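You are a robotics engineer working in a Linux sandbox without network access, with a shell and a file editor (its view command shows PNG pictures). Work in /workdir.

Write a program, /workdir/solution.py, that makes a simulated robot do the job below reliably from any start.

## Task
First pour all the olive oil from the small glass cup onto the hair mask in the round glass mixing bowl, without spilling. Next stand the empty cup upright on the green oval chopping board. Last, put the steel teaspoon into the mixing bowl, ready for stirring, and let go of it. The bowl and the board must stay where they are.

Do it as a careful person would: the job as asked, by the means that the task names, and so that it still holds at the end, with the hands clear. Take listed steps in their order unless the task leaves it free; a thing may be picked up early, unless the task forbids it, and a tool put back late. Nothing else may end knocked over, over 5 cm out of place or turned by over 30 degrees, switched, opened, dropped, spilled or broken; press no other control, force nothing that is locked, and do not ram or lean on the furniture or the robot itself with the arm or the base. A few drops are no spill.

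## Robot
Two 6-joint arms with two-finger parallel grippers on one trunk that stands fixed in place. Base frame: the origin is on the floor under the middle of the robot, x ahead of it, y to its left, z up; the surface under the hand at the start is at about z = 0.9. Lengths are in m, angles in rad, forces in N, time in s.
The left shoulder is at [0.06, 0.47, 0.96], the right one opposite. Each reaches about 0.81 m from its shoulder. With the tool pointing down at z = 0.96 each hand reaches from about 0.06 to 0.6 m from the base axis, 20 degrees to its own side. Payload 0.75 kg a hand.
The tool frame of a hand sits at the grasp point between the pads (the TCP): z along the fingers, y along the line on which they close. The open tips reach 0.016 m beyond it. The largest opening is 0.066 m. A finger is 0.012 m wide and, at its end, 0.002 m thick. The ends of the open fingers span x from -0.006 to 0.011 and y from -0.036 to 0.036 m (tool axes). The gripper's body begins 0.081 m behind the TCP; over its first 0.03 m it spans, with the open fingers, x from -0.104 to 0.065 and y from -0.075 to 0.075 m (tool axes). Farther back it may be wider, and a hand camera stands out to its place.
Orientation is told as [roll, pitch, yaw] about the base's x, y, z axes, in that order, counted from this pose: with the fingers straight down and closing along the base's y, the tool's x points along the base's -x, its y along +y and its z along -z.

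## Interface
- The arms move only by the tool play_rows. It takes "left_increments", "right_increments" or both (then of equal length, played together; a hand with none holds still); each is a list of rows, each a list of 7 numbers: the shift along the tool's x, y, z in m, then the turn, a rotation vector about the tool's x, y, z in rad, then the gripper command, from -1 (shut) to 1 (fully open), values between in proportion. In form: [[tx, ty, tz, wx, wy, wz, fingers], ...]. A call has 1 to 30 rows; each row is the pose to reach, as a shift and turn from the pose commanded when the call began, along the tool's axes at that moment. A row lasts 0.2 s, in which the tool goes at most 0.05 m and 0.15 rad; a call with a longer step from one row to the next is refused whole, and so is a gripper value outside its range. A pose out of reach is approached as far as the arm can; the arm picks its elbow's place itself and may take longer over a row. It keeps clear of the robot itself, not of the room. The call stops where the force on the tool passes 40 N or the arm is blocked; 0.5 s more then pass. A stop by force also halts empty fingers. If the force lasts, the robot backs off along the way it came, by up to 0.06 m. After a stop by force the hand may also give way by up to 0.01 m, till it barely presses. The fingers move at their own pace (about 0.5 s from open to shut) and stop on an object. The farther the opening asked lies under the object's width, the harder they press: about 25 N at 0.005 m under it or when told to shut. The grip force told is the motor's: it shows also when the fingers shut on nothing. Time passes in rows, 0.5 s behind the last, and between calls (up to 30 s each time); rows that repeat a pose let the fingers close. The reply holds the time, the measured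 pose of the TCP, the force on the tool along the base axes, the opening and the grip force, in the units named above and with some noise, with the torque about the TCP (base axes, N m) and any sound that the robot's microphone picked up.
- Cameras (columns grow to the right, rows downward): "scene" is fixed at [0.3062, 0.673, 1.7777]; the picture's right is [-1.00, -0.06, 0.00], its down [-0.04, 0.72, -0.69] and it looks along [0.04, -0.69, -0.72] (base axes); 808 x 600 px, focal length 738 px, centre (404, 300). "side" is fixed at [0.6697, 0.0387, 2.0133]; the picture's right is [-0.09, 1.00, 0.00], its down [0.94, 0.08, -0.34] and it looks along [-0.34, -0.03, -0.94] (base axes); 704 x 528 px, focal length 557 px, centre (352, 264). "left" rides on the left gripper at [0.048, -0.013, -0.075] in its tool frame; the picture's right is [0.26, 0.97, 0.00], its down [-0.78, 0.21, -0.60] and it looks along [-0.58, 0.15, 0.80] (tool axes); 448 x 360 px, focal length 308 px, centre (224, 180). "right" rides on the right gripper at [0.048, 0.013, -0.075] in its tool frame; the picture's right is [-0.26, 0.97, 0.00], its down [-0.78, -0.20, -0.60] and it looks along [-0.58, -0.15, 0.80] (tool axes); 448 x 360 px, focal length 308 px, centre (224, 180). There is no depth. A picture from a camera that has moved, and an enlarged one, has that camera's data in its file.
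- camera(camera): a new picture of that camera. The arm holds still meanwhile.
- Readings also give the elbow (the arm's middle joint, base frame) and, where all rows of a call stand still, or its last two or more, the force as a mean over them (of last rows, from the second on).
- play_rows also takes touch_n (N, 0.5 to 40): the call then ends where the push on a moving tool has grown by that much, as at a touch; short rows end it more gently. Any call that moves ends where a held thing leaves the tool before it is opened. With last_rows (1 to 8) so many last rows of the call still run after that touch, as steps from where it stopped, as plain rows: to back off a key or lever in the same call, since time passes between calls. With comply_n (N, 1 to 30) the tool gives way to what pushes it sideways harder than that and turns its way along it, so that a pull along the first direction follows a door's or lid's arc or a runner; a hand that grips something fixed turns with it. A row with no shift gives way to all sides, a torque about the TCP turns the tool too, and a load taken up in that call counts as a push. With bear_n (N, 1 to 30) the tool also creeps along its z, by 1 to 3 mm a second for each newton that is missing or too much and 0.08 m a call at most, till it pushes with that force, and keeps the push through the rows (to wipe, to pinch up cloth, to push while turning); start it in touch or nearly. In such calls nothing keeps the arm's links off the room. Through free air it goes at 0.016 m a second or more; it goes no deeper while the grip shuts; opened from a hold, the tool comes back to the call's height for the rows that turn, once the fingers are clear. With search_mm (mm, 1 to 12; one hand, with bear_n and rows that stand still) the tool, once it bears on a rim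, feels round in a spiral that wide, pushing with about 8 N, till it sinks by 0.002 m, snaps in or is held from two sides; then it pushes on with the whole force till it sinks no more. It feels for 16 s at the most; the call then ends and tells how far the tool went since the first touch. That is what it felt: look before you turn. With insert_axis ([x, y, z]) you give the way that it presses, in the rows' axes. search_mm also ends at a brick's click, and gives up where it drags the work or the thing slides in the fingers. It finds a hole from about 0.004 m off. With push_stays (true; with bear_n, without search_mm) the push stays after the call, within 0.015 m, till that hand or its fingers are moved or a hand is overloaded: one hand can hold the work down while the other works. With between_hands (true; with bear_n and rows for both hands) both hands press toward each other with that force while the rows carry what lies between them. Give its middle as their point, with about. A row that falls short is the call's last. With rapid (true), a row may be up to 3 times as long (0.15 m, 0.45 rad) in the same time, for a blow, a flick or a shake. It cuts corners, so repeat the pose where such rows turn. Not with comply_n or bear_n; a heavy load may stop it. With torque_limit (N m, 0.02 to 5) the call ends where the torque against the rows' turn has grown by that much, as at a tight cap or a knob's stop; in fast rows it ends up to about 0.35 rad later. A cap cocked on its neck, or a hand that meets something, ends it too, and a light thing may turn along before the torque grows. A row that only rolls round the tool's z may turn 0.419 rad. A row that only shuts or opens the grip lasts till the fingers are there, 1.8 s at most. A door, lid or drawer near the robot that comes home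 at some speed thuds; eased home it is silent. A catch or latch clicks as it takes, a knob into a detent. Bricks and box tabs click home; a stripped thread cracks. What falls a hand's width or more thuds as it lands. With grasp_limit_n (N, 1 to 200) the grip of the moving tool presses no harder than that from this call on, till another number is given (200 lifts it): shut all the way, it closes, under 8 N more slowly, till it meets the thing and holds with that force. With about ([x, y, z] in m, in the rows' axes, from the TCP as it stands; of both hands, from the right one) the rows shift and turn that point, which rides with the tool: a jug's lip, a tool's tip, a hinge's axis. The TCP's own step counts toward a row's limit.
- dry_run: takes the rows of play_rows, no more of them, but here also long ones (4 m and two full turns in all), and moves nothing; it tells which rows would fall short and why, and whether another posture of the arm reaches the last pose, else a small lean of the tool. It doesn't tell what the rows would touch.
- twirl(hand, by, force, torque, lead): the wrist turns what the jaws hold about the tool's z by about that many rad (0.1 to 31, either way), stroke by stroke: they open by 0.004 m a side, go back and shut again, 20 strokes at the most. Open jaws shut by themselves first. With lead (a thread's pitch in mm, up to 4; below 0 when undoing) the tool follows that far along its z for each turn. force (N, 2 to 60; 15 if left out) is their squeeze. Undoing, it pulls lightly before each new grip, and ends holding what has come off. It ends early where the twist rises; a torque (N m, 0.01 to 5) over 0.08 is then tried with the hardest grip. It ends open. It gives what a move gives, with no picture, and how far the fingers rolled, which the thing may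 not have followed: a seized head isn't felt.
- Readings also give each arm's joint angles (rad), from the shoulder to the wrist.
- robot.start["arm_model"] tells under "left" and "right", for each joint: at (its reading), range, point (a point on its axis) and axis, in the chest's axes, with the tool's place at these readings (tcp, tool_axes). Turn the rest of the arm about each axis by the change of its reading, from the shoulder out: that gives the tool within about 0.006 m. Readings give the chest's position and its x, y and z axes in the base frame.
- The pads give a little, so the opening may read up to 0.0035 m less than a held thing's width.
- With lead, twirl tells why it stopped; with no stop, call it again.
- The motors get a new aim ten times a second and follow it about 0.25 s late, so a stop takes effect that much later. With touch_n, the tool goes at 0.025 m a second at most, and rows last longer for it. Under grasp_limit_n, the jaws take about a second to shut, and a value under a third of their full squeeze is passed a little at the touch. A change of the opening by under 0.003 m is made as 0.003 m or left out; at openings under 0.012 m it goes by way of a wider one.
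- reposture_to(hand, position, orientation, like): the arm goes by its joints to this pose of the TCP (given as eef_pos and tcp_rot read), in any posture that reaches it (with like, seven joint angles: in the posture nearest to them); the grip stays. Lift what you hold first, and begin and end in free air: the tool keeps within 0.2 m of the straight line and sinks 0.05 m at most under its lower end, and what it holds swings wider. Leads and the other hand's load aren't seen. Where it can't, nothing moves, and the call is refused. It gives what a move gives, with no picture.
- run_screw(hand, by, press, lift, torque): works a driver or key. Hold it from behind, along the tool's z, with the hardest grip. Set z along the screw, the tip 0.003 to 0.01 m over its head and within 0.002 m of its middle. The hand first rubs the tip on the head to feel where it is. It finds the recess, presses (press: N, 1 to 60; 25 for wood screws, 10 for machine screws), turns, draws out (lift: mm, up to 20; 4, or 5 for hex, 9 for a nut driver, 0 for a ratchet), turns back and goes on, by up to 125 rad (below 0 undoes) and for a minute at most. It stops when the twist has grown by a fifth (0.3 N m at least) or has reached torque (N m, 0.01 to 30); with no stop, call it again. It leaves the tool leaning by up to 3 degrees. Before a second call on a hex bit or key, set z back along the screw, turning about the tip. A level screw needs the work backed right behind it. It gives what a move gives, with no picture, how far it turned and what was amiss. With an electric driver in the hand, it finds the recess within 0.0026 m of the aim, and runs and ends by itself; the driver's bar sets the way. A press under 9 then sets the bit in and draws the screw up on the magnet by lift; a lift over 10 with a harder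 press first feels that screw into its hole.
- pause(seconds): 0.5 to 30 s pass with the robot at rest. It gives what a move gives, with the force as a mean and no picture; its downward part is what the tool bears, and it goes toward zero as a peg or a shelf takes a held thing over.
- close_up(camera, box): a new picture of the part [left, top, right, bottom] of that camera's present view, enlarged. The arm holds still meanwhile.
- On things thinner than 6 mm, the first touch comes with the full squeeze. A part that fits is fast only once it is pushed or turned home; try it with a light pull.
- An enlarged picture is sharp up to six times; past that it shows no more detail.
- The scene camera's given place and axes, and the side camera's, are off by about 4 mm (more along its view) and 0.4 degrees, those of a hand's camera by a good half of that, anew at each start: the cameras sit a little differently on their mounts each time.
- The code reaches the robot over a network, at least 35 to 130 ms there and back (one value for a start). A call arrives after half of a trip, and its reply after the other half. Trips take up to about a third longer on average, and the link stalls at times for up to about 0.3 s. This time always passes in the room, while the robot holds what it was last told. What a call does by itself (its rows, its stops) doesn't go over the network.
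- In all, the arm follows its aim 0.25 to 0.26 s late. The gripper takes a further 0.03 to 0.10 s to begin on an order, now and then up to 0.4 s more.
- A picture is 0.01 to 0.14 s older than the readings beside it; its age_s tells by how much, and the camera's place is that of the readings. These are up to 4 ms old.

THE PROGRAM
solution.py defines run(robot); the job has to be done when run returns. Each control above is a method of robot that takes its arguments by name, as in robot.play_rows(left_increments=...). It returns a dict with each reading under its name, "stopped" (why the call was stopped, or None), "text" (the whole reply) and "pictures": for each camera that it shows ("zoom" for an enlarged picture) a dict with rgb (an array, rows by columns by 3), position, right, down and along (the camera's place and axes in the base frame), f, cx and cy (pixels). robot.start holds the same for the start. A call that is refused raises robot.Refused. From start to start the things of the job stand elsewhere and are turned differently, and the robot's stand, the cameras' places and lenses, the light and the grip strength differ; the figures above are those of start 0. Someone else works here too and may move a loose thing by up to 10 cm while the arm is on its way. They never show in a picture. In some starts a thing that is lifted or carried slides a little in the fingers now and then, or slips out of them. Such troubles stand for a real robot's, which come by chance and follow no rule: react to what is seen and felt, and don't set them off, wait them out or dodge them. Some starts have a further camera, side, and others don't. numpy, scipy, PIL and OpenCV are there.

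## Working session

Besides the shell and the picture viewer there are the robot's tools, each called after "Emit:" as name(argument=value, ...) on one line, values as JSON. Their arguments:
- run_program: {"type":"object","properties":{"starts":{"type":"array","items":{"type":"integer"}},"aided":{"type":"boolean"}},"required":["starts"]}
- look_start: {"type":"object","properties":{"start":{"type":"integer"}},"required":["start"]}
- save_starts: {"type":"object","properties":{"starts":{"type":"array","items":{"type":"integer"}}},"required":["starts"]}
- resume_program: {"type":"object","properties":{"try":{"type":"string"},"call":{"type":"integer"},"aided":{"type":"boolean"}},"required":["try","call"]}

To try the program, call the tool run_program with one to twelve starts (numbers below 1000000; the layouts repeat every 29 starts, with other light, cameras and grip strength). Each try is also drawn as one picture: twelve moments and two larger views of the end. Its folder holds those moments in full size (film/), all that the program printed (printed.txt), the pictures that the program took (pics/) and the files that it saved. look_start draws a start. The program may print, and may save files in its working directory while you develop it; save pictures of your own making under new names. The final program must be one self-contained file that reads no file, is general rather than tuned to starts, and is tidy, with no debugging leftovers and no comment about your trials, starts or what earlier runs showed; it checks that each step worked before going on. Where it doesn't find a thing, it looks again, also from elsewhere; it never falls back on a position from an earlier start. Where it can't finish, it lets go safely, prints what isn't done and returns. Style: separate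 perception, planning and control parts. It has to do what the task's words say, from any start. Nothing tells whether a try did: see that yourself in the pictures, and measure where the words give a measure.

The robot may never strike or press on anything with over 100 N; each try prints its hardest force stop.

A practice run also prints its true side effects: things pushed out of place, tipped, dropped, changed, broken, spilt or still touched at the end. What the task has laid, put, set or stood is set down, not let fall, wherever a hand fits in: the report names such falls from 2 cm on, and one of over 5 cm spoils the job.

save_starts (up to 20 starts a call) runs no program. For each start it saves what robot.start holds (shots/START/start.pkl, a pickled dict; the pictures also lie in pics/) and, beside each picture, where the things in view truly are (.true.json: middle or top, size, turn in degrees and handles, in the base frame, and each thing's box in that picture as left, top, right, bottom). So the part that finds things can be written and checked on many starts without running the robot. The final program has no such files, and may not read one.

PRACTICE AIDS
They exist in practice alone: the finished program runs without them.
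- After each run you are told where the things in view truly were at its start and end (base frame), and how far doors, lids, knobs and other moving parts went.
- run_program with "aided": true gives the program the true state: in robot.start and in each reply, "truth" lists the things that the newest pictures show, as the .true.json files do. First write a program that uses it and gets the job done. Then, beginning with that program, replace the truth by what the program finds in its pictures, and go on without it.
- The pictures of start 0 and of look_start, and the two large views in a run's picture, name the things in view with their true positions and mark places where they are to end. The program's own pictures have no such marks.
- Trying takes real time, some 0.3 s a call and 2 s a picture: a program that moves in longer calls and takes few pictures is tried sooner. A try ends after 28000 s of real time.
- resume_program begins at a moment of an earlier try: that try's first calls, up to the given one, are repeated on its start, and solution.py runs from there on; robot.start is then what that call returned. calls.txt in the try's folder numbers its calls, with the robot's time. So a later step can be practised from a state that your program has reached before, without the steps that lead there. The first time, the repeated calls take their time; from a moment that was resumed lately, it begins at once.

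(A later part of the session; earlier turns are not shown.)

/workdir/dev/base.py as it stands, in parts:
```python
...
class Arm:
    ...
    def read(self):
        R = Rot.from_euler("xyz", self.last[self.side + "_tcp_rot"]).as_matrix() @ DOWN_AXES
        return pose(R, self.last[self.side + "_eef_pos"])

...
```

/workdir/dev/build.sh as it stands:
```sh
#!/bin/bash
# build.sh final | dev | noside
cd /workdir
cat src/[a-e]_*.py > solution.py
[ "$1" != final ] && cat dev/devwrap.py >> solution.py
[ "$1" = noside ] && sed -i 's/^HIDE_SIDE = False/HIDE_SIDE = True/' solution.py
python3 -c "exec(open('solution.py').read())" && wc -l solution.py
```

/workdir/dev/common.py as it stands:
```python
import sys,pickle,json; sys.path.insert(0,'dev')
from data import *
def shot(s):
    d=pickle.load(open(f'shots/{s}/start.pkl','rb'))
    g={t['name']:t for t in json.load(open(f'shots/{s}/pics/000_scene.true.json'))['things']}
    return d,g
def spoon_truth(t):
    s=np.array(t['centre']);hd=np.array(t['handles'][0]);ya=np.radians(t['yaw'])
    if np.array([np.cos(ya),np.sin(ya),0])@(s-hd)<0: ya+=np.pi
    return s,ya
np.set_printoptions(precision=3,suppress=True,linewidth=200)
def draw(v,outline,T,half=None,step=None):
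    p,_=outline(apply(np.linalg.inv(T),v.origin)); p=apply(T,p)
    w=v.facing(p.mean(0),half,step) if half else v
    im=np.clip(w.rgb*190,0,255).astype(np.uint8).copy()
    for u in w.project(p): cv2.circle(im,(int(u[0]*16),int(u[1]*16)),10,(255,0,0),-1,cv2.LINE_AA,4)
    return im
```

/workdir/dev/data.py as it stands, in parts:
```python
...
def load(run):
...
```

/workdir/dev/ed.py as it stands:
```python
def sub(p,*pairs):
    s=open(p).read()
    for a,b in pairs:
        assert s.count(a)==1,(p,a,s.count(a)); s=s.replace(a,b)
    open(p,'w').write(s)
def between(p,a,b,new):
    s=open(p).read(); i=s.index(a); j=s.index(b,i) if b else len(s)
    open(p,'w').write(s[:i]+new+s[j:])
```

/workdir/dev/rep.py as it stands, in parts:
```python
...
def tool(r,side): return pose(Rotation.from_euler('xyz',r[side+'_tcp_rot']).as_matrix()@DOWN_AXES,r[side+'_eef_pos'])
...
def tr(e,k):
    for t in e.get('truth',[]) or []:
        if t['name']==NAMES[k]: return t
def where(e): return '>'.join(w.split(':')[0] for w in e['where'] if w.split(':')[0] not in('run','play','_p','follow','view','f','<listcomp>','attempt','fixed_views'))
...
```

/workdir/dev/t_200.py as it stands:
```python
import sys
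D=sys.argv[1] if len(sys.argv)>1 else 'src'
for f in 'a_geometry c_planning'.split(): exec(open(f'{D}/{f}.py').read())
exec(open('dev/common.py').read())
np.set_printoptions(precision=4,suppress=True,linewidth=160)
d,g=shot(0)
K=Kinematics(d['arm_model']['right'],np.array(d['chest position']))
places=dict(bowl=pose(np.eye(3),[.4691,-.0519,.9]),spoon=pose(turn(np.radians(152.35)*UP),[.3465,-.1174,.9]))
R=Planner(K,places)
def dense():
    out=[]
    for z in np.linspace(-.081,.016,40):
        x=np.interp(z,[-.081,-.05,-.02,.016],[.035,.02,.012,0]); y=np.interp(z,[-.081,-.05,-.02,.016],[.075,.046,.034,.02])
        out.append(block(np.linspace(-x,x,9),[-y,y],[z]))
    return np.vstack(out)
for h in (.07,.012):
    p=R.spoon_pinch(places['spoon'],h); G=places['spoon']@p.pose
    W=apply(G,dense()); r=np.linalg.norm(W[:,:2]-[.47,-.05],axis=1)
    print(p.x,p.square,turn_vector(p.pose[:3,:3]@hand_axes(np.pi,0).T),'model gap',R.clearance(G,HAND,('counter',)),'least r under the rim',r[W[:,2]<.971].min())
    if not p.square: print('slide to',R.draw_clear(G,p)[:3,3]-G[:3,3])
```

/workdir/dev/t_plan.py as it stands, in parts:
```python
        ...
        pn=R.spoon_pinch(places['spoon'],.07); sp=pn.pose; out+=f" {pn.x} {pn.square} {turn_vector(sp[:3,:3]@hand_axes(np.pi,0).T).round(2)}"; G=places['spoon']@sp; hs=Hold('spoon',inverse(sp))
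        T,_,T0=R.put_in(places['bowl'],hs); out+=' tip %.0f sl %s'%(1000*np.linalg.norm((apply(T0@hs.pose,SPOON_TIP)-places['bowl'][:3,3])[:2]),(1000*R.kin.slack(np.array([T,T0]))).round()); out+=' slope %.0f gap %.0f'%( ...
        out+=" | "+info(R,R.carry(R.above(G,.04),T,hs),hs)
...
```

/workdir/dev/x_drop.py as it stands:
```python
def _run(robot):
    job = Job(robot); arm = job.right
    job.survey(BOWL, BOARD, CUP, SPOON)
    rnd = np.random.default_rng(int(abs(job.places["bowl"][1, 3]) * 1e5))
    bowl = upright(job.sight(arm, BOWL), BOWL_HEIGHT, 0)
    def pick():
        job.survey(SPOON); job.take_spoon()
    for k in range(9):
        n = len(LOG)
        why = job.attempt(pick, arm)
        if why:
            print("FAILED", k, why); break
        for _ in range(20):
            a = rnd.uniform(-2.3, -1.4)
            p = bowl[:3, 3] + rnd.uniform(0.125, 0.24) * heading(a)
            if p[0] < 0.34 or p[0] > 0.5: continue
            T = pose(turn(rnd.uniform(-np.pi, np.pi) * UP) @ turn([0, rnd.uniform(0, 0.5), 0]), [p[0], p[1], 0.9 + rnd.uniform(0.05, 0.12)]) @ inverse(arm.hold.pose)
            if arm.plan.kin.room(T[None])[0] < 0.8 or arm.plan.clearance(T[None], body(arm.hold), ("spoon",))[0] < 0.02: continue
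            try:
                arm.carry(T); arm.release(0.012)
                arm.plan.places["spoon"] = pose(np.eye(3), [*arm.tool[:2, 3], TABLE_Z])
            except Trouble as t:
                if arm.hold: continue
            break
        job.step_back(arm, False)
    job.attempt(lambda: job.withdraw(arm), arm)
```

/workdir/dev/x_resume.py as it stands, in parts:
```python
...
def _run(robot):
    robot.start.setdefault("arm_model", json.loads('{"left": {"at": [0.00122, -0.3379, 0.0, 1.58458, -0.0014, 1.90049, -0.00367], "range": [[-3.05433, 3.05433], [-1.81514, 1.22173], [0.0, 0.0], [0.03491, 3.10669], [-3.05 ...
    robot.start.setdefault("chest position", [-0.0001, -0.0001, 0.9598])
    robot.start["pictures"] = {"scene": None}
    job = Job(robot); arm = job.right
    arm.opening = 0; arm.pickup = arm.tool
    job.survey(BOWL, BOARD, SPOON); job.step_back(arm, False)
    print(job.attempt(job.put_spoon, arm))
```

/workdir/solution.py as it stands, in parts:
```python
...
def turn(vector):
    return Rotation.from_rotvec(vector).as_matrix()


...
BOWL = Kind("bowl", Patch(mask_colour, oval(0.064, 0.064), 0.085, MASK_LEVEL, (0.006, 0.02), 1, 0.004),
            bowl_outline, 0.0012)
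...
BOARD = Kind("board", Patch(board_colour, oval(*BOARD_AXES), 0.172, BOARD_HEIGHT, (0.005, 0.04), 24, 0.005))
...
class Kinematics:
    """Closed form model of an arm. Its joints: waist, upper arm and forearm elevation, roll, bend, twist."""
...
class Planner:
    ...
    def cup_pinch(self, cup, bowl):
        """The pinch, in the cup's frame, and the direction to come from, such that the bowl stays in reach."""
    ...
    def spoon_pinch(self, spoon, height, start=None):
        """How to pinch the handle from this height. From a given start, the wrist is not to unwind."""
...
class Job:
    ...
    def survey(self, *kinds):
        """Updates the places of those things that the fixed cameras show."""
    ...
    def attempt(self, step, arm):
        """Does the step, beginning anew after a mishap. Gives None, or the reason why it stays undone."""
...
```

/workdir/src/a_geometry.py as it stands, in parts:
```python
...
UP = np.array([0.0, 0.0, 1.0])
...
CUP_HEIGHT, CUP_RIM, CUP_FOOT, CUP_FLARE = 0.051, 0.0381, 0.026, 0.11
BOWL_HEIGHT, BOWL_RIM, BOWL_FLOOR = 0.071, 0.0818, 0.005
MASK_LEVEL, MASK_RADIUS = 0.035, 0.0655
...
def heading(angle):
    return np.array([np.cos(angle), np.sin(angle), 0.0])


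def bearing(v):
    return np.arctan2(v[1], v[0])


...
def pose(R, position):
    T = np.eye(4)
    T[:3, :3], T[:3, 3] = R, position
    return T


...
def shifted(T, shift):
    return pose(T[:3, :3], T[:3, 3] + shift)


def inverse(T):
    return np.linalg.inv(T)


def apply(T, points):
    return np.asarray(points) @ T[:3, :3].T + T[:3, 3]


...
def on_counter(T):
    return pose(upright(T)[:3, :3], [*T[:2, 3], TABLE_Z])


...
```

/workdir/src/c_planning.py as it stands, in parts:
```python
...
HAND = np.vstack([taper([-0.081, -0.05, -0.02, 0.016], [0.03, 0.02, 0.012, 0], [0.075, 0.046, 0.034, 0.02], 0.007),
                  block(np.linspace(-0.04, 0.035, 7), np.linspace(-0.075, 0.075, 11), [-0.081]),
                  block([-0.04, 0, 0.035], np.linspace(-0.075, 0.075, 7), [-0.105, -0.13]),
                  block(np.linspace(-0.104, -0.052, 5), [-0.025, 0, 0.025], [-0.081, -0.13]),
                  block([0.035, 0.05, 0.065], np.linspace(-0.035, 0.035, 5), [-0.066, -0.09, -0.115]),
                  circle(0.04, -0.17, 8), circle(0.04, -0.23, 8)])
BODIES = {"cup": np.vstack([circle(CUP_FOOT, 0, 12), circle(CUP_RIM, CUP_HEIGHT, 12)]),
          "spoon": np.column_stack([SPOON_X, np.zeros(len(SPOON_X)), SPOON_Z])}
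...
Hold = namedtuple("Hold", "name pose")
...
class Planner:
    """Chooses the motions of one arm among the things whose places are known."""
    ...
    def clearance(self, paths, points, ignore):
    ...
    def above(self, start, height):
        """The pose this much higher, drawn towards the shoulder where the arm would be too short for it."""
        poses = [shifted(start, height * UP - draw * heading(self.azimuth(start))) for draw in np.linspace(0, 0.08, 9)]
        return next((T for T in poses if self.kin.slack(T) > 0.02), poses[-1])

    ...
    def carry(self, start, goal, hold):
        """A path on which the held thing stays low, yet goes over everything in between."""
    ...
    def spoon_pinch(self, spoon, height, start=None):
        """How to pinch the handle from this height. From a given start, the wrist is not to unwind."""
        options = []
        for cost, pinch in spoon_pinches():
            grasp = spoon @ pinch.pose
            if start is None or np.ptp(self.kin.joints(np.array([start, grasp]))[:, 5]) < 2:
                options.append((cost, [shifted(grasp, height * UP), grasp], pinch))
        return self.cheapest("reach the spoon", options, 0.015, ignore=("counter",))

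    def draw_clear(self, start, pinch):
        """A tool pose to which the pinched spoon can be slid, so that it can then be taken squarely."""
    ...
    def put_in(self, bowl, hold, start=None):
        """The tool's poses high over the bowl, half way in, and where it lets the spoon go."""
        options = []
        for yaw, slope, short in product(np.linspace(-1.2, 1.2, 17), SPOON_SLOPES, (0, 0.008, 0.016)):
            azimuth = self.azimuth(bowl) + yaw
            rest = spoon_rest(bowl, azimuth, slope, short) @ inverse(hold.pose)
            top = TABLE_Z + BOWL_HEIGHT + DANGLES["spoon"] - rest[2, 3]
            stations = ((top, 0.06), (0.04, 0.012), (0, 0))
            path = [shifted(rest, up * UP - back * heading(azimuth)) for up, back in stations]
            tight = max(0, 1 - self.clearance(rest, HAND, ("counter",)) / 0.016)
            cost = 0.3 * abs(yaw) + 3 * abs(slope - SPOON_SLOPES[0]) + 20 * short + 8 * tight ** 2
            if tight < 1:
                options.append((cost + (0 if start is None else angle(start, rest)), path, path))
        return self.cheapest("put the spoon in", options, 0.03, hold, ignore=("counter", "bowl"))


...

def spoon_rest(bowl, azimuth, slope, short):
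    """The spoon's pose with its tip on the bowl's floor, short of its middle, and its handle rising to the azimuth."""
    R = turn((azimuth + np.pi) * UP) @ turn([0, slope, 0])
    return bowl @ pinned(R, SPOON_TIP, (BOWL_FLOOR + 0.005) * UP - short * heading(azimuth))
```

```bash
cd /workdir; python3 - <<'E'
exec(open('dev/ed.py').read())
sub('src/a_geometry.py',("BOWL_HEIGHT, BOWL_RIM, BOWL_FLOOR = 0.071, 0.0818, 0.005","BOWL_HEIGHT, BOWL_RIM, BOWL_INSIDE, BOWL_FLOOR = 0.071, 0.0818, 0.072, 0.005"))
sub('src/c_planning.py',
("""self.clearance(rest, HAND, ("counter",)) / 0.016)""","""gap_in_bowl(bowl, rest) / 0.016)"""),
("""def spoon_rest(""",'''def gap_in_bowl(bowl, tool):
    """How far the hand, reaching into the bowl, stays from its wall and from the mask."""
    x, y, z = apply(inverse(bowl) @ tool, HAND).T
    wall = np.hypot(np.maximum(BOWL_INSIDE - np.hypot(x, y), 0), np.maximum(z - BOWL_HEIGHT, 0))
    return min(wall.min(), z.min() - MASK_LEVEL)


def spoon_rest('''),
("""                options.append((cost, [shifted(grasp, height * UP), grasp], pinch))
""","""                tight = max(0, 1 - self.clearance(grasp, HAND, ("counter",)) / 0.012)
                options.append((cost + 12 * tight, [shifted(grasp, height * UP), grasp], pinch))
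"""))
sub('dev/t_plan.py',("1000*R.clearance(T0[None],HAND,('counter',))[0]","1000*gap_in_bowl(places['bowl'],T0)"))
E
python3 dev/t_200.py; python3 dev/t_plan.py > /tmp/plan_new.txt 2>&1; python3 - <<'E'
import re
for a,b in zip(open('/tmp/plan_old.txt'),open('/tmp/plan_new.txt')):
    A,B=a.split('|'),b.split('|')
    if len(A)!=len(B): print('!!',b.strip()); continue
    f=lambda s:re.sub(r'^.*dq \S+ ','',s).strip()
    print(A[0].split()[0], 'pour same' if A[0]==B[0] else A[0]+' -> '+B[0], '|', f(B[2]), '' if f(A[2]).split('gap')[0]==f(B[2]).split('gap')[0] else '<- '+f(A[2]), '|',B[3].strip())
E
```

```text
-0.012 False [0.  0.5 0. ] model gap 0.017918180331937466 least r under the rim 0.10646391752399198
0 pour same | -0.012 True [-0.   -0.15  0.  ] tip 0 sl [ 99. 121.] slope 46 gap 14  | room 1.2 clr 82 low 67/170/189 dq 0.12 3.6s
1 pour same | -0.012 True [-0.   -0.15  0.  ] tip 0 sl [54. 67.] slope 46 gap 14  | room 1.4 clr 86 low 101/168/184 dq 0.07 3.5s
2 pour same | -0.012 True [-0.   -0.15  0.  ] tip 0 sl [72. 88.] slope 46 gap 14  | room 1.5 clr 86 low 139/177/189 dq 0.07 3.8s
3 pour same | -0.012 True [0. 0. 0.] tip 0 sl [72. 85.] slope 43 gap 12  | room 0.7 clr 72 low 161/183/191 dq 0.09 3.5s
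4 pour same | -0.012 True [-0.   -0.15  0.  ] tip 0 sl [37. 45.] slope 49 gap 16  | room 0.9 clr 83 low 47/129/169 dq 0.13 3.5s
5 pour same | -0.012 True [0. 0. 0.] tip 0 sl [110. 131.] slope 43 gap 12  | room 1.3 clr 90 low 161/197/209 dq 0.09 3.4s
6 pour same | -0.012 True [0. 0. 0.] tip 0 sl [42. 50.] slope 43 gap 12  | room 0.8 clr 90 low 161/183/194 dq 0.06 3.4s
7 pour same | -0.012 True [-0.   -0.15  0.  ] tip 0 sl [36. 45.] slope 49 gap 16  | room 0.9 clr 83 low 151/166/177 dq 0.10 3.5s
8 pour same | -0.012 True [-0.   -0.15  0.  ] tip 0 sl [37. 46.] slope 49 gap 16  | room 0.9 clr 83 low 86/148/172 dq 0.11 3.4s
9 pour same | -0.012 True [0. 0. 0.] tip 0 sl [62. 74.] slope 43 gap 12  | room 1.0 clr 33 low 72/173/189 dq 0.07 3.4s
10 pour same | -0.012 True [0. 0. 0.] tip 0 sl [100. 118.] slope 43 gap 12  | room 1.5 clr 83 low 161/189/202 dq 0.08 3.5s
11 pour same | -0.012 True [-0.   -0.15  0.  ] tip 0 sl [56. 71.] slope 46 gap 14  | room 1.4 clr 86 low 104/168/184 dq 0.09 3.5s
12 pour same | -0.012 True [-0.   -0.15  0.  ] tip 0 sl [73. 91.] slope 46 gap 14  | room 1.7 clr 86 low 151/174/184 dq 0.09 3.5s
13 pour same | -0.012 True [-0.   -0.15  0.  ] tip 0 sl [34. 42.] slope 49 gap 16  | room 0.9 clr 83 low 41/151/177 dq 0.07 3.3s
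14 pour same | -0.012 True [-0.  -0.3  0. ] tip 0 sl [36. 49.] slope 49 gap 17  | room 0.8 clr 81 low 152/182/186 dq 0.11 3.4s
15 pour same | -0.012 True [-0.   -0.15  0.  ] tip 0 sl [ 82. 100.] slope 46 gap 14  | room 1.4 clr 62 low 58/169/189 dq 0.09 3.3s
16 pour same | -0.012 True [0.   0.   0.04] tip 0 sl [42. 50.] slope 43 gap 11 <- -0.012 True [0. 0. 0.] tip 0 sl [42. 50.] slope 43 gap 12 | room 0.7 clr 56 low 161/177/184 dq 0.10 !!no way to put the spoon in 2.8s
17 pour same | -0.012 True [-0.   -0.15  0.  ] tip 0 sl [68. 84.] slope 46 gap 14  | room 1.4 clr 86 low 135/177/189 dq 0.07 3.3s
18 pour same | -0.012 True [-0.   -0.15  0.  ] tip 0 sl [155. 191.] slope 46 gap 14  | room 2.3 clr 86 low 121/181/197 dq 0.09 3.4s
19 pour same | -0.012 True [-0.   -0.15  0.  ] tip 0 sl [116. 141.] slope 46 gap 14  | room 1.2 clr 86 low 145/184/201 dq 0.09 3.4s
20 pour same | -0.012 True [-0.   -0.15  0.  ] tip 0 sl [37. 45.] slope 49 gap 16  | room 0.9 clr 83 low 70/135/169 dq 0.11 3.5s
21 pour same | -0.012 True [-0.   -0.15  0.  ] tip 0 sl [53. 67.] slope 46 gap 14  | room 1.4 clr 86 low 146/168/179 dq 0.09 3.5s
22 pour same | -0.012 True [0. 0. 0.] tip 0 sl [54. 64.] slope 43 gap 12 <- -0.012 True [-0.   -0.15  0.  ] tip 0 sl [35. 46.] slope 46 gap 14 | room 1.4 clr 90 low 161/175/184 dq 0.10 3.3s
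23 pour same | -0.012 True [-0.   -0.15  0.  ] tip 0 sl [80. 98.] slope 46 gap 14  | room 0.9 clr 74 low 41/163/186 dq 0.10 3.3s
24 pour same | -0.012 True [-0.   -0.15  0.  ] tip 0 sl [66. 82.] slope 46 gap 14  | room 1.2 clr 86 low 133/177/189 dq 0.07 3.2s
25 pour same | -0.025 True [ 0.01  0.15 -0.12] tip 8 sl [102. 120.] slope 43 gap 8 <- -0.025 True [0.   0.15 0.  ] tip 8 sl [104. 122.] slope 43 gap 10 | room 0.8 clr 44 low 136/177/189 dq 0.12 !!no way to put the spoon in 2.8s
26 pour same | -0.012 True [-0.   -0.15  0.  ] tip 0 sl [54. 67.] slope 46 gap 14  | room 1.2 clr 86 low 136/175/187 dq 0.07 3.2s
27 pour same | -0.012 True [-0.   -0.15  0.  ] tip 0 sl [136. 166.] slope 46 gap 14  | room 1.4 clr 83 low 157/192/206 dq 0.09 3.2s
28 pour same | -0.012 True [0. 0. 0.] tip 0 sl [42. 50.] slope 43 gap 12  | room 0.9 clr 90 low 154/181/193 dq 0.06 3.4sTraceback (most recent call last):
  File "/workdir/dev/t_200.py", line 20, in <module>
    if not p.square: print('slide to',R.draw_clear(G,p)[:3,3]-G[:3,3])
                                      ~~~~~~~~~~~~^^^^^
  File "<string>", line 265, in draw_clear
NameError: name 'WORK_LOW' is not defined
```

```bash
cd /workdir; sed -i "s/'a_geometry c_planning'/'a_geometry b_perception c_planning'/" dev/t_200.py; python3 dev/t_200.py; sed -n 1,30p dev/rep.py; cat > dev/t_gap.py <<'E'
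import sys,glob,re
exec(open('dev/rep.py').read().split("if __name__")[0])
for f in 'a_geometry b_perception c_planning'.split(): exec(open(f'src/{f}.py').read())
rows=[]
for d in sorted(glob.glob('runs/%s/log.pkl'%(sys.argv[1] if len(sys.argv)>1 else '0*'))):
    L=pickle.load(open(d,'rb'))
    if 'where' not in L[-1]: continue
    B=[(i,tr(e,'mixing bowl')) for i,e in enumerate(L)]; B=[(i,np.array(t['centre'])) for i,t in B if t]
    if not B: continue
    best={}
    for i,e in enumerate(L):
        if not e.get('side'): continue
        b=[c for j,c in B if j<=i]
        if not b: continue
        bowl=pose(np.eye(3),[*b[-1][:2],.9]); T=tool(e,e['side']); w=' '.join(e['where'])
        if 'lean_spoon' in w and 'carry' not in w and 'set_back' not in w: k,g='in',gap_in_bowl(bowl,T)
        else: k,g=e['side'],Planner(None,{'bowl':bowl}).clearance(T,HAND,('counter',))
        if k not in best or g<best[k][0]: best[k]=(float(g),i)
    mv=np.linalg.norm((B[-1][1]-B[0][1])[:2])
    rows.append((d[5:-8],best,mv))
for n,b,mv in rows:
    if mv>.0009 or b.get('right',(1,))[0]<.012 or b.get('left',(1,))[0]<.012 or b.get('in',(1,))[0]<.003 or len(sys.argv)>2: print(n,{k:(round(1000*v[0]),v[1]) for k,v in b.items()},'bowl moved %.0f'%(1000*mv))
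print(len(rows))
E
python3 dev/t_gap.py
```

```text
-0.012 False [0.  0.5 0. ] model gap 0.017918180331937466 least r under the rim 0.10646391752399198
slide to [-0.025  -0.0546  0.003 ]
-0.012 False [0.  0.5 0. ] model gap 0.017918180331937466 least r under the rim 0.10646391752399198
slide to [-0.025  -0.0546  0.003 ]
import sys
for f in 'a_geometry b_perception c_planning'.split(): exec(open(f'src/{f}.py').read())
exec(open('dev/common.py').read())
NAMES={'cup':'small glass cup','bowl':'glass mixing bowl','board':'oval chopping board','spoon':'teaspoon'}
def tool(r,side): return pose(Rotation.from_euler('xyz',r[side+'_tcp_rot']).as_matrix()@DOWN_AXES,r[side+'_eef_pos'])
def mm(v): return '['+' '.join('%d'%round(x*1000) for x in v)+']'
def tr(e,k):
    for t in e.get('truth',[]) or []:
        if t['name']==NAMES[k]: return t
def where(e): return '>'.join(w.split(':')[0] for w in e['where'] if w.split(':')[0] not in('run','play','_p','follow','view','f','<listcomp>','attempt','fixed_views'))
if __name__=='__main__':
    run=sys.argv[1]; lo,hi=(int(sys.argv[2]),int(sys.argv[3])) if len(sys.argv)>2 else (0,9999)
    L=pickle.load(open(f'runs/{run}/log.pkl','rb'))
    for i,e in enumerate(L):
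        if not lo<=i<=hi: continue
        o=f"{i} {where(e)[-34:]} {e['kw'].get('camera','')}"
        if 'side' in e:
            s=e['side']; T=tool(e,s); o+=f" t{e['t']:.0f} {mm(T[:3,3])} lag{mm(e['aim'][:3,3]-T[:3,3])} w{e[s+'_grip_width']*1000:.1f} Fz{e[s+'_contact_force'][2]:.0f}"+(' STOP' if e['stopped'] else '')
            t=tr(e,'cup' if s=='left' else 'spoon')
            if t: o+=f" | {mm(t['centre'])} tilt {t['tilt']} z{mm(t['foot_top_z'])}"
        for f in e['fits']:
            if f['score']<.09 and len(e['fits'])>1: continue
            d=f['pose']@inverse(f['guess']); c={'cup':[0,0,.051],'bowl':[0,0,.07],'spoon':[0,0,0]}[f['kind']]
            o+=f" {{{f['kind']} {f['score']:.2f} {f['seen']:.2f} {mm(apply(f['pose'],c))} d{mm(apply(f['pose'],c)-apply(f['guess'],c))} r{np.degrees(turn_vector(d[:3,:3])).round().astype(int)}}}"
        print(o,*e['notes'])Traceback (most recent call last):
  File "/workdir/dev/t_gap.py", line 8, in <module>
    B=[(i,tr(e,'mixing bowl')) for i,e in enumerate(L)]; B=[(i,np.array(t['centre'])) for i,t in B if t]
          ~~^^^^^^^^^^^^^^^^^
  File "<string>", line 9, in tr
KeyError: 'mixing bowl'
```

```bash
cd /workdir; sed -i "s/'mixing bowl'/'bowl'/" dev/t_gap.py; python3 dev/t_gap.py
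```

```text
006_start2 {'left': (29, 37), 'right': (-6, 86)} bowl moved 0
008_start1 {'left': (26, 30), 'right': (-11, 92)} bowl moved 0
008_start10 {'left': (36, 29), 'right': (-1, 96)} bowl moved 0
008_start3 {'left': (29, 33), 'right': (2, 94)} bowl moved 0
008_start4 {'left': (41, 32), 'right': (-8, 94)} bowl moved 0
009_start0 {'left': (27, 28), 'right': (53, 113)} bowl moved 3
009_start5 {'left': (28, 29), 'right': (11, 152)} bowl moved 0
009_start6 {'left': (20, 31), 'right': (-3, 121)} bowl moved 0
009_start8 {'left': (31, 27), 'right': (-4, 89)} bowl moved 0
010_start11 {'left': (21, 28), 'right': (-1, 90)} bowl moved 0
010_start13 {'left': (26, 29), 'right': (-1, 88)} bowl moved 0
010_start14 {'left': (23, 28), 'right': (7, 101)} bowl moved 0
010_start16 {'left': (24, 26), 'right': (-30, 87)} bowl moved 0
010_start17 {'left': (27, 31), 'right': (-2, 97)} bowl moved 0
010_start18 {'right': (-4, 87), 'left': (35, 30)} bowl moved 0
010_start19 {'left': (31, 30), 'right': (4, 120)} bowl moved 0
010_start20 {'left': (27, 27), 'right': (-2, 89)} bowl moved 0
010_start21 {'left': (30, 30), 'right': (4, 101)} bowl moved 0
010_start22 {'left': (29, 30), 'right': (8, 120)} bowl moved 0
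012_start25 {'left': (10, 72)} bowl moved 0
012_start27 {'left': (37, 26), 'right': (40, 78), 'in': (0, 87)} bowl moved 0
012_start28 {'left': (30, 29), 'right': (26, 138), 'in': (2, 148)} bowl moved 4
019_start45 {'right': (4, 209)} bowl moved 0
019_start46 {'right': (-2, 366)} bowl moved 12
020_start47 {'right': (8, 74)} bowl moved 0
020_start49 {'right': (-5, 67)} bowl moved 0
021_start72 {'left': (27, 31), 'right': (10, 93), 'in': (9, 106)} bowl moved 0
022_start103 {'left': (21, 31), 'right': (3, 87)} bowl moved 0
022_start106 {'left': (39, 29), 'right': (14, 142), 'in': (2, 182)} bowl moved 0
024_start101 {'left': (20, 30), 'right': (7, 87), 'in': (9, 99)} bowl moved 0
024_start103 {'left': (21, 30), 'right': (29, 105), 'in': (0, 126)} bowl moved 0
025_start106 {'right': (9, 19), 'in': (6, 65)} bowl moved 0
027_start106 {'right': (-5, 74), 'in': (3, 163)} bowl moved 34
028_start115 {'left': (17, 29), 'right': (27, 93), 'in': (2, 138)} bowl moved 0
029_start113 {'left': (20, 34), 'right': (11, 103), 'in': (20, 113)} bowl moved 0
029_start120 {'left': (39, 34), 'right': (2, 124), 'in': (0, 324)} bowl moved 132
029_start123 {'left': (26, 31), 'right': (34, 89), 'in': (3, 105)} bowl moved 0
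030_start122 {'right': (10, 128)} bowl moved 0
031_start121 {'right': (0, 464)} bowl moved 0
032_start130 {'left': (25, 35), 'right': (10, 91), 'in': (7, 106)} bowl moved 0
032_start132 {'left': (22, 35), 'right': (28, 95), 'in': (2, 133)} bowl moved 0
110
```

```bash
cd /workdir; cat > dev/t_yaw.py <<'E'
import sys,glob,re
exec(open('dev/rep.py').read().split("if __name__")[0])
for d in sorted(glob.glob('runs/%s/log.pkl'%(sys.argv[1] if len(sys.argv)>1 else '0*'))):
    L=pickle.load(open(d,'rb'))
    if 'where' not in L[-1]: continue
    last=None
    for i,e in enumerate(L):
        if e.get('side')=='right': last=e
        w=where(e)
        if w.endswith('take_spoon>check_hold') and e['fits'] and last and last.get('hold'):
            T=tool(last,'right'); f=e['fits'][0]
            g,m=inverse(T)@f['guess'],inverse(T)@f['pose']
            t=tr(e,'spoon'); tt=None
            if t: tt=round(float((T[:3,:3].T@heading(spoon_truth(t)[1]))[1]),3)
            if abs(g[1,0])>.03: print(d[5:-8],i,'planned %.3f measured %.3f score %.2f'%(g[1,0],m[1,0],f['score']),'true',tt,e['notes'])
E
python3 dev/t_yaw.py; python3 dev/rep.py 019_start46 358 372 | cut -c1-220
```

```text
012_start28 141 planned 0.238 measured 0.209 score 0.23 true 0.231 []
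019_start45 237 planned -0.238 measured -0.163 score 0.19 true -0.048 []
019_start46 235 planned 0.159 measured 0.144 score 0.30 true 0.113 []
019_start46 325 planned 0.159 measured 0.124 score 0.30 true 0.118 []
019_start46 382 planned 0.238 measured 0.217 score 0.26 true 0.125 []
019_start47 334 planned -0.159 measured -0.086 score 0.31 true -0.009 []
020_start45 43 planned 0.199 measured 0.142 score 0.29 true -0.024 []
020_start49 323 planned 0.199 measured 0.156 score 0.31 true -0.015 []
025_start106 59 planned -0.040 measured -0.024 score 0.29 true 0.007 []
358 _run>step_back>rise>reach  t505 [390 -118 997] lag[2 2 0] w31.4 Fz-8 | [366 -122 907] tilt 13 z[897 918]
359 _run>pick>survey scene
360 _run>pick>survey side
361 ck>take_spoon>sight>look_at>travel  t510 [296 -204 1049] lag[2 -2 -8] w65.3 Fz4 | [366 -122 907] tilt 13 z[897 918]
362 _run>pick>take_spoon>sight>look_at right {spoon 0.15 1.00 [365 -124 902] d[1 -1 2] r[5 1 2]} {spoon 0.13 0.82 [417 -38 884] d[-4 19 -16] r[1 2 6]} {spoon 0.16 0.49 [290 -158 886] d[4 4 -14] r[ 1 -1 -1]}
363 _run>pick>take_spoon>travel  t512 [320 -146 1042] lag[6 5 -17] w65.3 Fz-5 | [366 -122 907] tilt 13 z[897 918]
364 _run>pick>take_spoon>recheck right {spoon 0.17 0.80 [376 -115 900] d[11 9 0] r[-1  2 -3]}
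365 _run>pick>take_spoon  t515 [383 -110 989] lag[5 2 -20] w31.4 Fz-2 | [366 -122 907] tilt 13 z[897 918]
366 _run>pick>take_spoon>reach  t517 [388 -110 952] lag[0 -1 -26] w31.4 Fz9 | [366 -122 907] tilt 13 z[897 918]
367 _run>pick>take_spoon>reach  t518 [384 -112 944] lag[-2 -2 -24] w31.4 Fz5 | [366 -122 907] tilt 13 z[897 918]
368 _run>pick>take_spoon>recheck right {spoon 0.16 0.56 [369 -115 899] d[-6 -1 -1] r[-1  2 -1]}
369 _run>pick>take_spoon>reach  t520 [377 -115 926] lag[-2 -2 -25] w31.4 Fz7 | [366 -122 907] tilt 13 z[897 918]
370 _run>pick>take_spoon>recheck right {spoon 0.17 0.67 [367 -116 902] d[-2 0 2] r[-1  1  0]}
371 _run>pick>take_spoon>sidestep  t521 [376 -114 924] lag[-3 -1 -24] w31.4 Fz5 | [366 -122 907] tilt 13 z[897 918]
372 _run>pick>take_spoon>sidestep  t522 [376 -114 924] lag[-3 0 -23] w31.4 Fz3 | [366 -122 907] tilt 13 z[897 918]
```

```bash
cd /workdir; python3 - <<'E'
s=open('dev/x_resume.py').read()
s=s[:s.index('    robot.start["pictures"]')]+'''    robot.start["pictures"] = {"scene": None, "side": None}
    job = Job(robot); arm = job.right
    job.survey(BOWL, BOARD)
    print(job.attempt(job.put_spoon, arm))
'''
open('dev/x_resume2.py','w').write(s)
E
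dev/build.sh dev; cat dev/x_resume2.py >> solution.py; cat > dev/t_gaps.py <<'E'
for f in 'a_geometry b_perception c_planning'.split(): exec(open(f'src/{f}.py').read())
exec(open('dev/common.py').read())
import time
for s in range(29):
    d,g=shot(s)
    P=lambda n,yaw=0:pose(turn(yaw*UP),[*g[n]['centre'][:2],.9])
    sp,ya=spoon_truth(g['teaspoon'])
    places=dict(cup=P('small glass cup'),bowl=P('glass mixing bowl'),board=P('oval chopping board'),spoon=P('teaspoon',ya)); places['jug']=shifted(places['board'],[.213,-.455,0])
    K={a:Kinematics(d['arm_model'][a],np.array(d['chest position'])) for a in('left','right')}
    L,R=Planner(K['left'],places),Planner(K['right'],places)
    pinch,az=L.cup_pinch(places['cup'],places['bowl']); G=pose(turn(az*UP),places['cup'][:3,3])@pinch
    gl=L.clearance(G,HAND,('counter','cup'))
    places['cup']=places['board']; t=time.time()
    pn=R.spoon_pinch(places['spoon'],.07); t=time.time()-t
    gr=R.clearance(places['spoon']@pn.pose,HAND,('counter',))
    if gr<.025 or gl<.025: print(s,'cup gap %.0f spoon gap %.0f'%(1000*gl,1000*gr),pn.square,'%.2fs'%t)
print(len(HAND))
E
python3 dev/t_gaps.py
```

```text
1259 solution.py
3 cup gap 70 spoon gap 22 True 0.22s
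9 cup gap 68 spoon gap 24 True 0.26s
14 cup gap 98 spoon gap 13 True 0.23s
16 cup gap 77 spoon gap 13 True 0.23s
19 cup gap 126 spoon gap 19 True 0.22s
25 cup gap 108 spoon gap 13 True 0.21s
300
```

Emit:
resume_program(try="033_start200", call=78, aided=true)

```text
start 200: the program ran to its end; ended at 265 s after 92 calls; force stops 0; side effects: none; picture: runs/034_start200/film.png
truly, at the start (base frame, m): small glass cup middle [0.514, 0.112, 0.925], turned -9.0 degrees; glass mixing bowl middle [0.47, -0.05, 0.936], turned -90.0 degrees; green chopping board top [0.485, 0.29, 0.905], turned 0.0 degrees; teaspoon middle [0.296, -0.179, 0.907], turned 153.0 degrees; probe thermometer middle [0.525, -0.59, 0.907], turned -90.0 degrees; oval chopping board middle [0.47, 0.288, 0.902], turned 0.0 degrees; piece of avocado middle [0.571, 0.566, 0.917], turned -150.0 degrees; piece of avocado middle [0.565, 0.613, 0.915], turned -70.0 degrees; inner ring knob middle [0.621, -0.394, 0.958], turned to 0.0 degrees (shut 0.0, open 150.0); side plate middle [0.6, 0.59, 0.91], turned -90.0 degrees; piece of avocado middle [0.605, 0.595, 0.917], turned -15.0 degrees; piece of avocado middle [0.622, 0.555, 0.917], turned 60.0 degrees; outer ring knob middle [0.591, -0.692, 0.958], turned to 0.0 degrees (shut 0.0, open 150.0); piece of avocado middle [0.614, 0.633, 0.919], turned 140.0 degrees; piece of avocado middle [0.646, 0.585, 0.917], turned -80.0 degrees
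truly, at the end (base frame, m): small glass cup middle [0.477, 0.277, 0.93], turned -12.0 degrees; glass mixing bowl middle [0.47, -0.05, 0.936], turned -90.0 degrees; green chopping board top [0.485, 0.29, 0.905], turned 0.0 degrees; teaspoon middle [0.491, -0.018, 0.947], turned -138.0 degrees; probe thermometer middle [0.525, -0.59, 0.907], turned -90.0 degrees; oval chopping board middle [0.47, 0.288, 0.902], turned 0.0 degrees; piece of avocado middle [0.571, 0.566, 0.917], turned -150.0 degrees; piece of avocado middle [0.565, 0.613, 0.915], turned -70.0 degrees; inner ring knob middle [0.621, -0.394, 0.958], turned to 0.0 degrees (shut 0.0, open 150.0); side plate middle [0.6, 0.59, 0.91], turned -90.0 degrees; piece of avocado middle [0.605, 0.595, 0.917], turned -15.0 degrees; piece of avocado middle [0.622, 0.555, 0.917], turned 60.0 degrees; outer ring knob middle [0.591, -0.692, 0.958], turned to 0.0 degrees (shut 0.0, open 150.0); piece of avocado middle [0.614, 0.633, 0.919], turned 140.0 degrees; piece of avocado middle [0.646, 0.585, 0.917], turned -80.0 degrees
truly, parts that move: inner ring knob turns from 0 (shut) to 150 (open) degrees: 0 at the start, 0 to 0 on the way, 0 at the end; outer ring knob turns from 0 (shut) to 150 (open) degrees: 0 at the start, 0 to 0 on the way, 0 at the end; blender speed dial turns from 0 (shut) to 100 (open) degrees: 0 at the start, 0 to 0 on the way, 0 at the end
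trouble at 37 the spoon lay too close to other things
None
```

```bash
cd /workdir; python3 dev/t_gap.py '034_*' v; python3 dev/rep.py 034_start200 8 62 | grep -v touch_down | cut -c1-190
```

```text
034_start200 {'right': (15, 28), 'in': (11, 87)} bowl moved 0
1
8 spoon>approach_spoon>sight>look_at right {spoon 0.19 1.00 [348 -114 889] d[11 9 -11] r[ 3 -1  1]} {spoon 0.09 0.79 [266 -72 893] d[0 9 -7] r[-1 -2  0]} {spoon 0.09 1.00 [412 -118 893] d[2 
9 n>take_spoon>approach_spoon>travel  t146 [350 -117 1040] lag[2 1 -16] w66.0 Fz-8 | [348 -112 907] tilt 13 z[897 918]
10 >take_spoon>approach_spoon>recheck right {spoon 0.18 1.00 [347 -124 899] d[-1 -9 -1] r[0 2 0]}
11 ut_spoon>take_spoon>approach_spoon  t149 [354 -122 989] lag[-1 -3 -21] w31.9 Fz6 | [348 -112 907] tilt 13 z[897 918]
12 on>take_spoon>approach_spoon>reach  t151 [351 -124 943] lag[-1 -5 -20] w31.9 Fz7 | [348 -112 907] tilt 13 z[897 918]
13 >take_spoon>approach_spoon>recheck right {spoon 0.18 0.92 [352 -123 900] d[5 1 0] r[ 1  0 -1]}
14 on>take_spoon>approach_spoon>reach  t153 [340 -120 923] lag[-1 -2 -15] w31.9 Fz-1 | [348 -112 907] tilt 13 z[897 918]
15 on>take_spoon>approach_spoon>reach  t154 [341 -118 924] lag[-1 0 -12] w31.9 Fz-2 | [348 -112 907] tilt 13 z[897 918]
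16 t_spoon>take_spoon>straddle_handle right
17 ake_spoon>straddle_handle>sidestep  t155 [342 -115 927] lag[-1 -1 -15] w31.9 Fz-3 | [348 -112 907] tilt 13 z[897 918]
27 t_spoon>take_spoon>straddle_handle right
28 ake_spoon>straddle_handle>sidestep  t164 [342 -113 917] lag[-3 -6 -16] w31.9 Fz6 | [348 -112 907] tilt 13 z[897 918]
29 ake_spoon>straddle_handle>sidestep  t165 [342 -113 917] lag[-4 -8 -16] w31.4 Fz9 | [348 -112 907] tilt 13 z[897 918]
30 ake_spoon>straddle_handle>sidestep  t166 [342 -114 917] lag[-5 -9 -16] w31.0 Fz8 | [348 -112 907] tilt 13 z[897 918]
31 ake_spoon>straddle_handle>sidestep  t167 [341 -115 917] lag[-5 -9 -16] w31.0 Fz7 | [348 -112 907] tilt 13 z[897 918]
35 t_spoon>take_spoon>straddle_handle right
36 n>put_spoon>take_spoon>set_fingers  t172 [339 -119 917] lag[-3 -5 -14] w4.3 Fz4 | [346 -116 907] tilt 11 z[897 917]
37 _run>put_spoon>take_spoon>reach  t174 [318 -167 917] lag[-5 -8 -11] w4.3 Fz3 | [321 -170 907] tilt 12 z[897 918] the spoon lay too close to other things
38 _run>step_back>release>set_fingers  t177 [319 -167 918] lag[-6 -9 -12] w32.2 Fz1 | [321 -170 907] tilt 13 z[897 918]
39 _run>step_back>rise>reach  t179 [314 -174 986] lag[-1 -1 1] w32.4 Fz-9 | [321 -170 907] tilt 13 z[897 918]
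40 _run>step_back>rise>reach  t180 [319 -167 999] lag[0 -1 0] w32.4 Fz-8 | [321 -170 907] tilt 13 z[897 918]
41 _run>put_spoon>survey scene
42 _run>put_spoon>survey side {bowl 0.17 1.00 [473 -58 971] d[0 -1 1] r[ 0  0 -2]} {bowl 0.20 1.00 [470 -52 973] d[-3 1 3] r[0 0 1]} {spoon 0.20 1.00 [323 -178 901] d[-4 0 1] r[0 0 3]} {spoo
43 run>put_spoon>sight>look_at>travel  t188 [389 -132 1120] lag[2 0 -3] w66.0 Fz-6 | [321 -170 907] tilt 13 z[897 918]
44 _run>put_spoon>sight>look_at right {bowl 0.23 0.95 [469 -52 961] d[6 6 -9] r[-2  1 -1]}
45 pproach_spoon>sight>look_at>travel  t191 [257 -250 1048] lag[-1 -2 -7] w66.0 Fz6 | [321 -170 907] tilt 13 z[897 918]
46 spoon>approach_spoon>sight>look_at right {spoon 0.22 0.94 [318 -174 892] d[6 8 -8] r[ 2 -4  2]} {spoon 0.13 0.52 [296 -110 908] d[-10 -12 8] r[-2  0  6]} {spoon 0.12 0.46 [238 -134 909] d
47 n>take_spoon>approach_spoon>travel  t198 [305 -152 1040] lag[2 0 -14] w66.0 Fz-8 | [321 -170 907] tilt 13 z[897 918]
48 >take_spoon>approach_spoon>recheck right {spoon 0.16 1.00 [319 -178 898] d[1 -4 -2] r[1 0 1]}
49 ut_spoon>take_spoon>approach_spoon  t200 [328 -187 991] lag[0 -4 -19] w31.9 Fz7 | [321 -170 907] tilt 13 z[897 918]
50 on>take_spoon>approach_spoon>reach  t202 [328 -190 945] lag[-3 -4 -19] w31.9 Fz7 | [321 -170 907] tilt 13 z[897 918]
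51 >take_spoon>approach_spoon>recheck right {spoon 0.17 0.65 [320 -177 899] d[1 2 -1] r[2 1 1]}
52 on>take_spoon>approach_spoon>reach  t205 [327 -189 928] lag[-3 -5 -19] w31.9 Fz6 | [321 -170 907] tilt 13 z[897 918]
53 t_spoon>take_spoon>straddle_handle right
61 t_spoon>take_spoon>straddle_handle right
62 ake_spoon>straddle_handle>sidestep  t212 [326 -191 918] lag[0 -2 -13] w31.9 Fz-4 | [321 -170 907] tilt 13 z[897 918]
```

View /workdir/runs/034_start200/film.png

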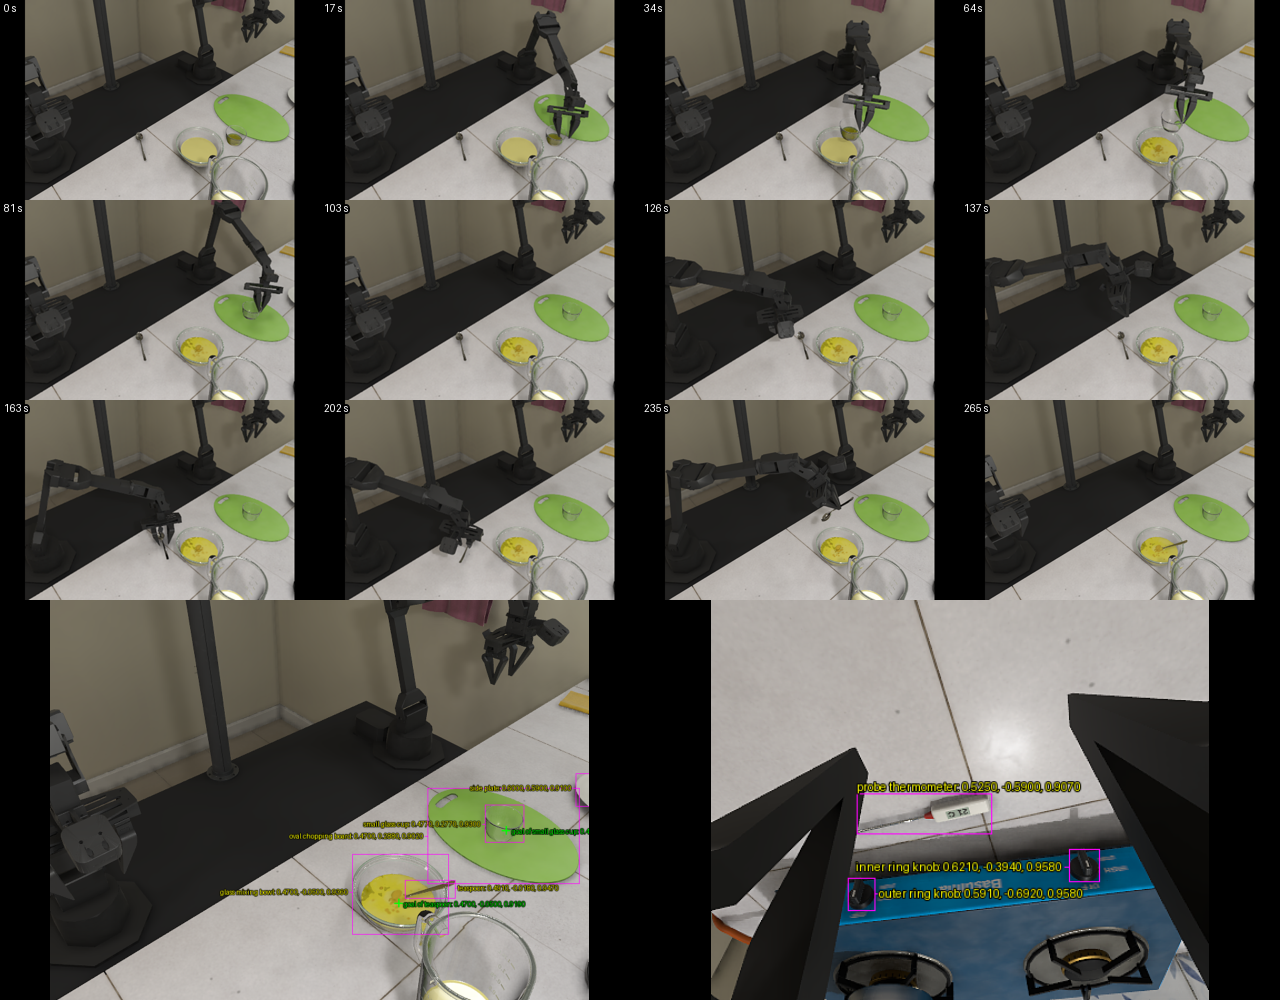

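```bash
cd /workdir; cat > dev/t_mc.py <<'E'
import sys
D=sys.argv[1] if len(sys.argv)>1 else 'src'
for f in 'a_geometry b_perception c_planning'.split(): exec(open(f'{D}/{f}.py').read())
exec(open('dev/common.py').read())
from collections import Counter
rnd=np.random.default_rng(1); C=Counter(); G=[]
S=[shot(s) for s in range(29)]
for n in range(500):
    d,g=S[n%29]
    P=lambda n,yaw=0:pose(turn(yaw*UP),[*g[n]['centre'][:2],.9])
    sp,ya=spoon_truth(g['teaspoon'])
    places=dict(bowl=P('glass mixing bowl'),board=P('oval chopping board')); places['jug']=shifted(places['board'],[.213,-.455,0]); places['cup']=places['board']
    spoon=shifted(P('teaspoon',ya+rnd.normal()*.1),rnd.uniform(.04,.1)*heading(rnd.uniform(-np.pi,np.pi)))
    W=apply(spoon,BODIES['spoon']); r=np.linalg.norm(W[:,:2]-places['bowl'][:2,3],axis=1).min()
    if r<.08 or W[:,0].min()<.23: continue
    R=Planner(Kinematics(d['arm_model']['right'],np.array(d['chest position'])),places); hist=[]
    try:
        for k in range(4):
            p=R.spoon_pinch(spoon,.07); T=spoon@p.pose; gap=float(R.clearance(T,HAND,('counter',))); G.append(gap)
            hist.append('%s%.0f'%('S' if p.square else 'n',1000*gap))
            if p.square:
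                hs=Hold('spoon',inverse(p.pose)); R.carry(R.above(T,.04),R.put_in(places['bowl'],hs)[0],hs); break
            spoon=on_counter(R.draw_clear(T,p)@inverse(p.pose))
        C[len(hist) if p.square else 'many']+=1
        if len(hist)>2 or min(int(h[1:]) for h in hist)<7: print(n%29,'r%.0f'%(1000*r),hist,spoon[:2,3].round(3))
    except Trouble as e:
        C[str(e)]+=1; print(n%29,'r%.0f'%(1000*r),hist,e,spoon[:2,3].round(3),round(np.degrees(bearing(spoon[:3,0]))),places['bowl'][:2,3])
print(C)
E
time python3 dev/t_mc.py
```

```text
12 r106 ['S26'] no free way to carry the spoon [ 0.515 -0.159] -33 [ 0.407 -0.027]
7 r83 ['n4', 'S40'] [ 0.325 -0.139]
3 r122 ['n1', 'S34'] [ 0.516 -0.336]
Counter({1: 383, 2: 47, 'no free way to carry the spoon': 1})
real	5m43.730s
user	5m3.847s
sys	0m36.061s
```

```bash
cd /workdir; python3 - <<'E'
s=open('dev/x_drop.py').read()
s=s.replace('range(9)','range(7)').replace('rnd.uniform(0.125, 0.24)','rnd.uniform(0.118, 0.145)').replace('rnd.uniform(-2.3, -1.4)','rnd.uniform(-2.8, -1.3)').replace('p[0] < 0.34','p[0] < 0.3').replace('range(20)','range(400)')
s=s.replace('turn([0, rnd.uniform(0, 0.5), 0])','turn([0, rnd.uniform(0, 0.1), 0])').replace('0.9 + rnd.uniform(0.05, 0.12)','0.9 + rnd.uniform(0.04, 0.05)').replace('("spoon",))[0] < 0.02','("spoon", "counter"))[0] < 0.014')
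open('dev/x_near.py','w').write(s)
E
dev/build.sh dev; cat dev/x_near.py >> solution.py
```

```text
1259 solution.py
```

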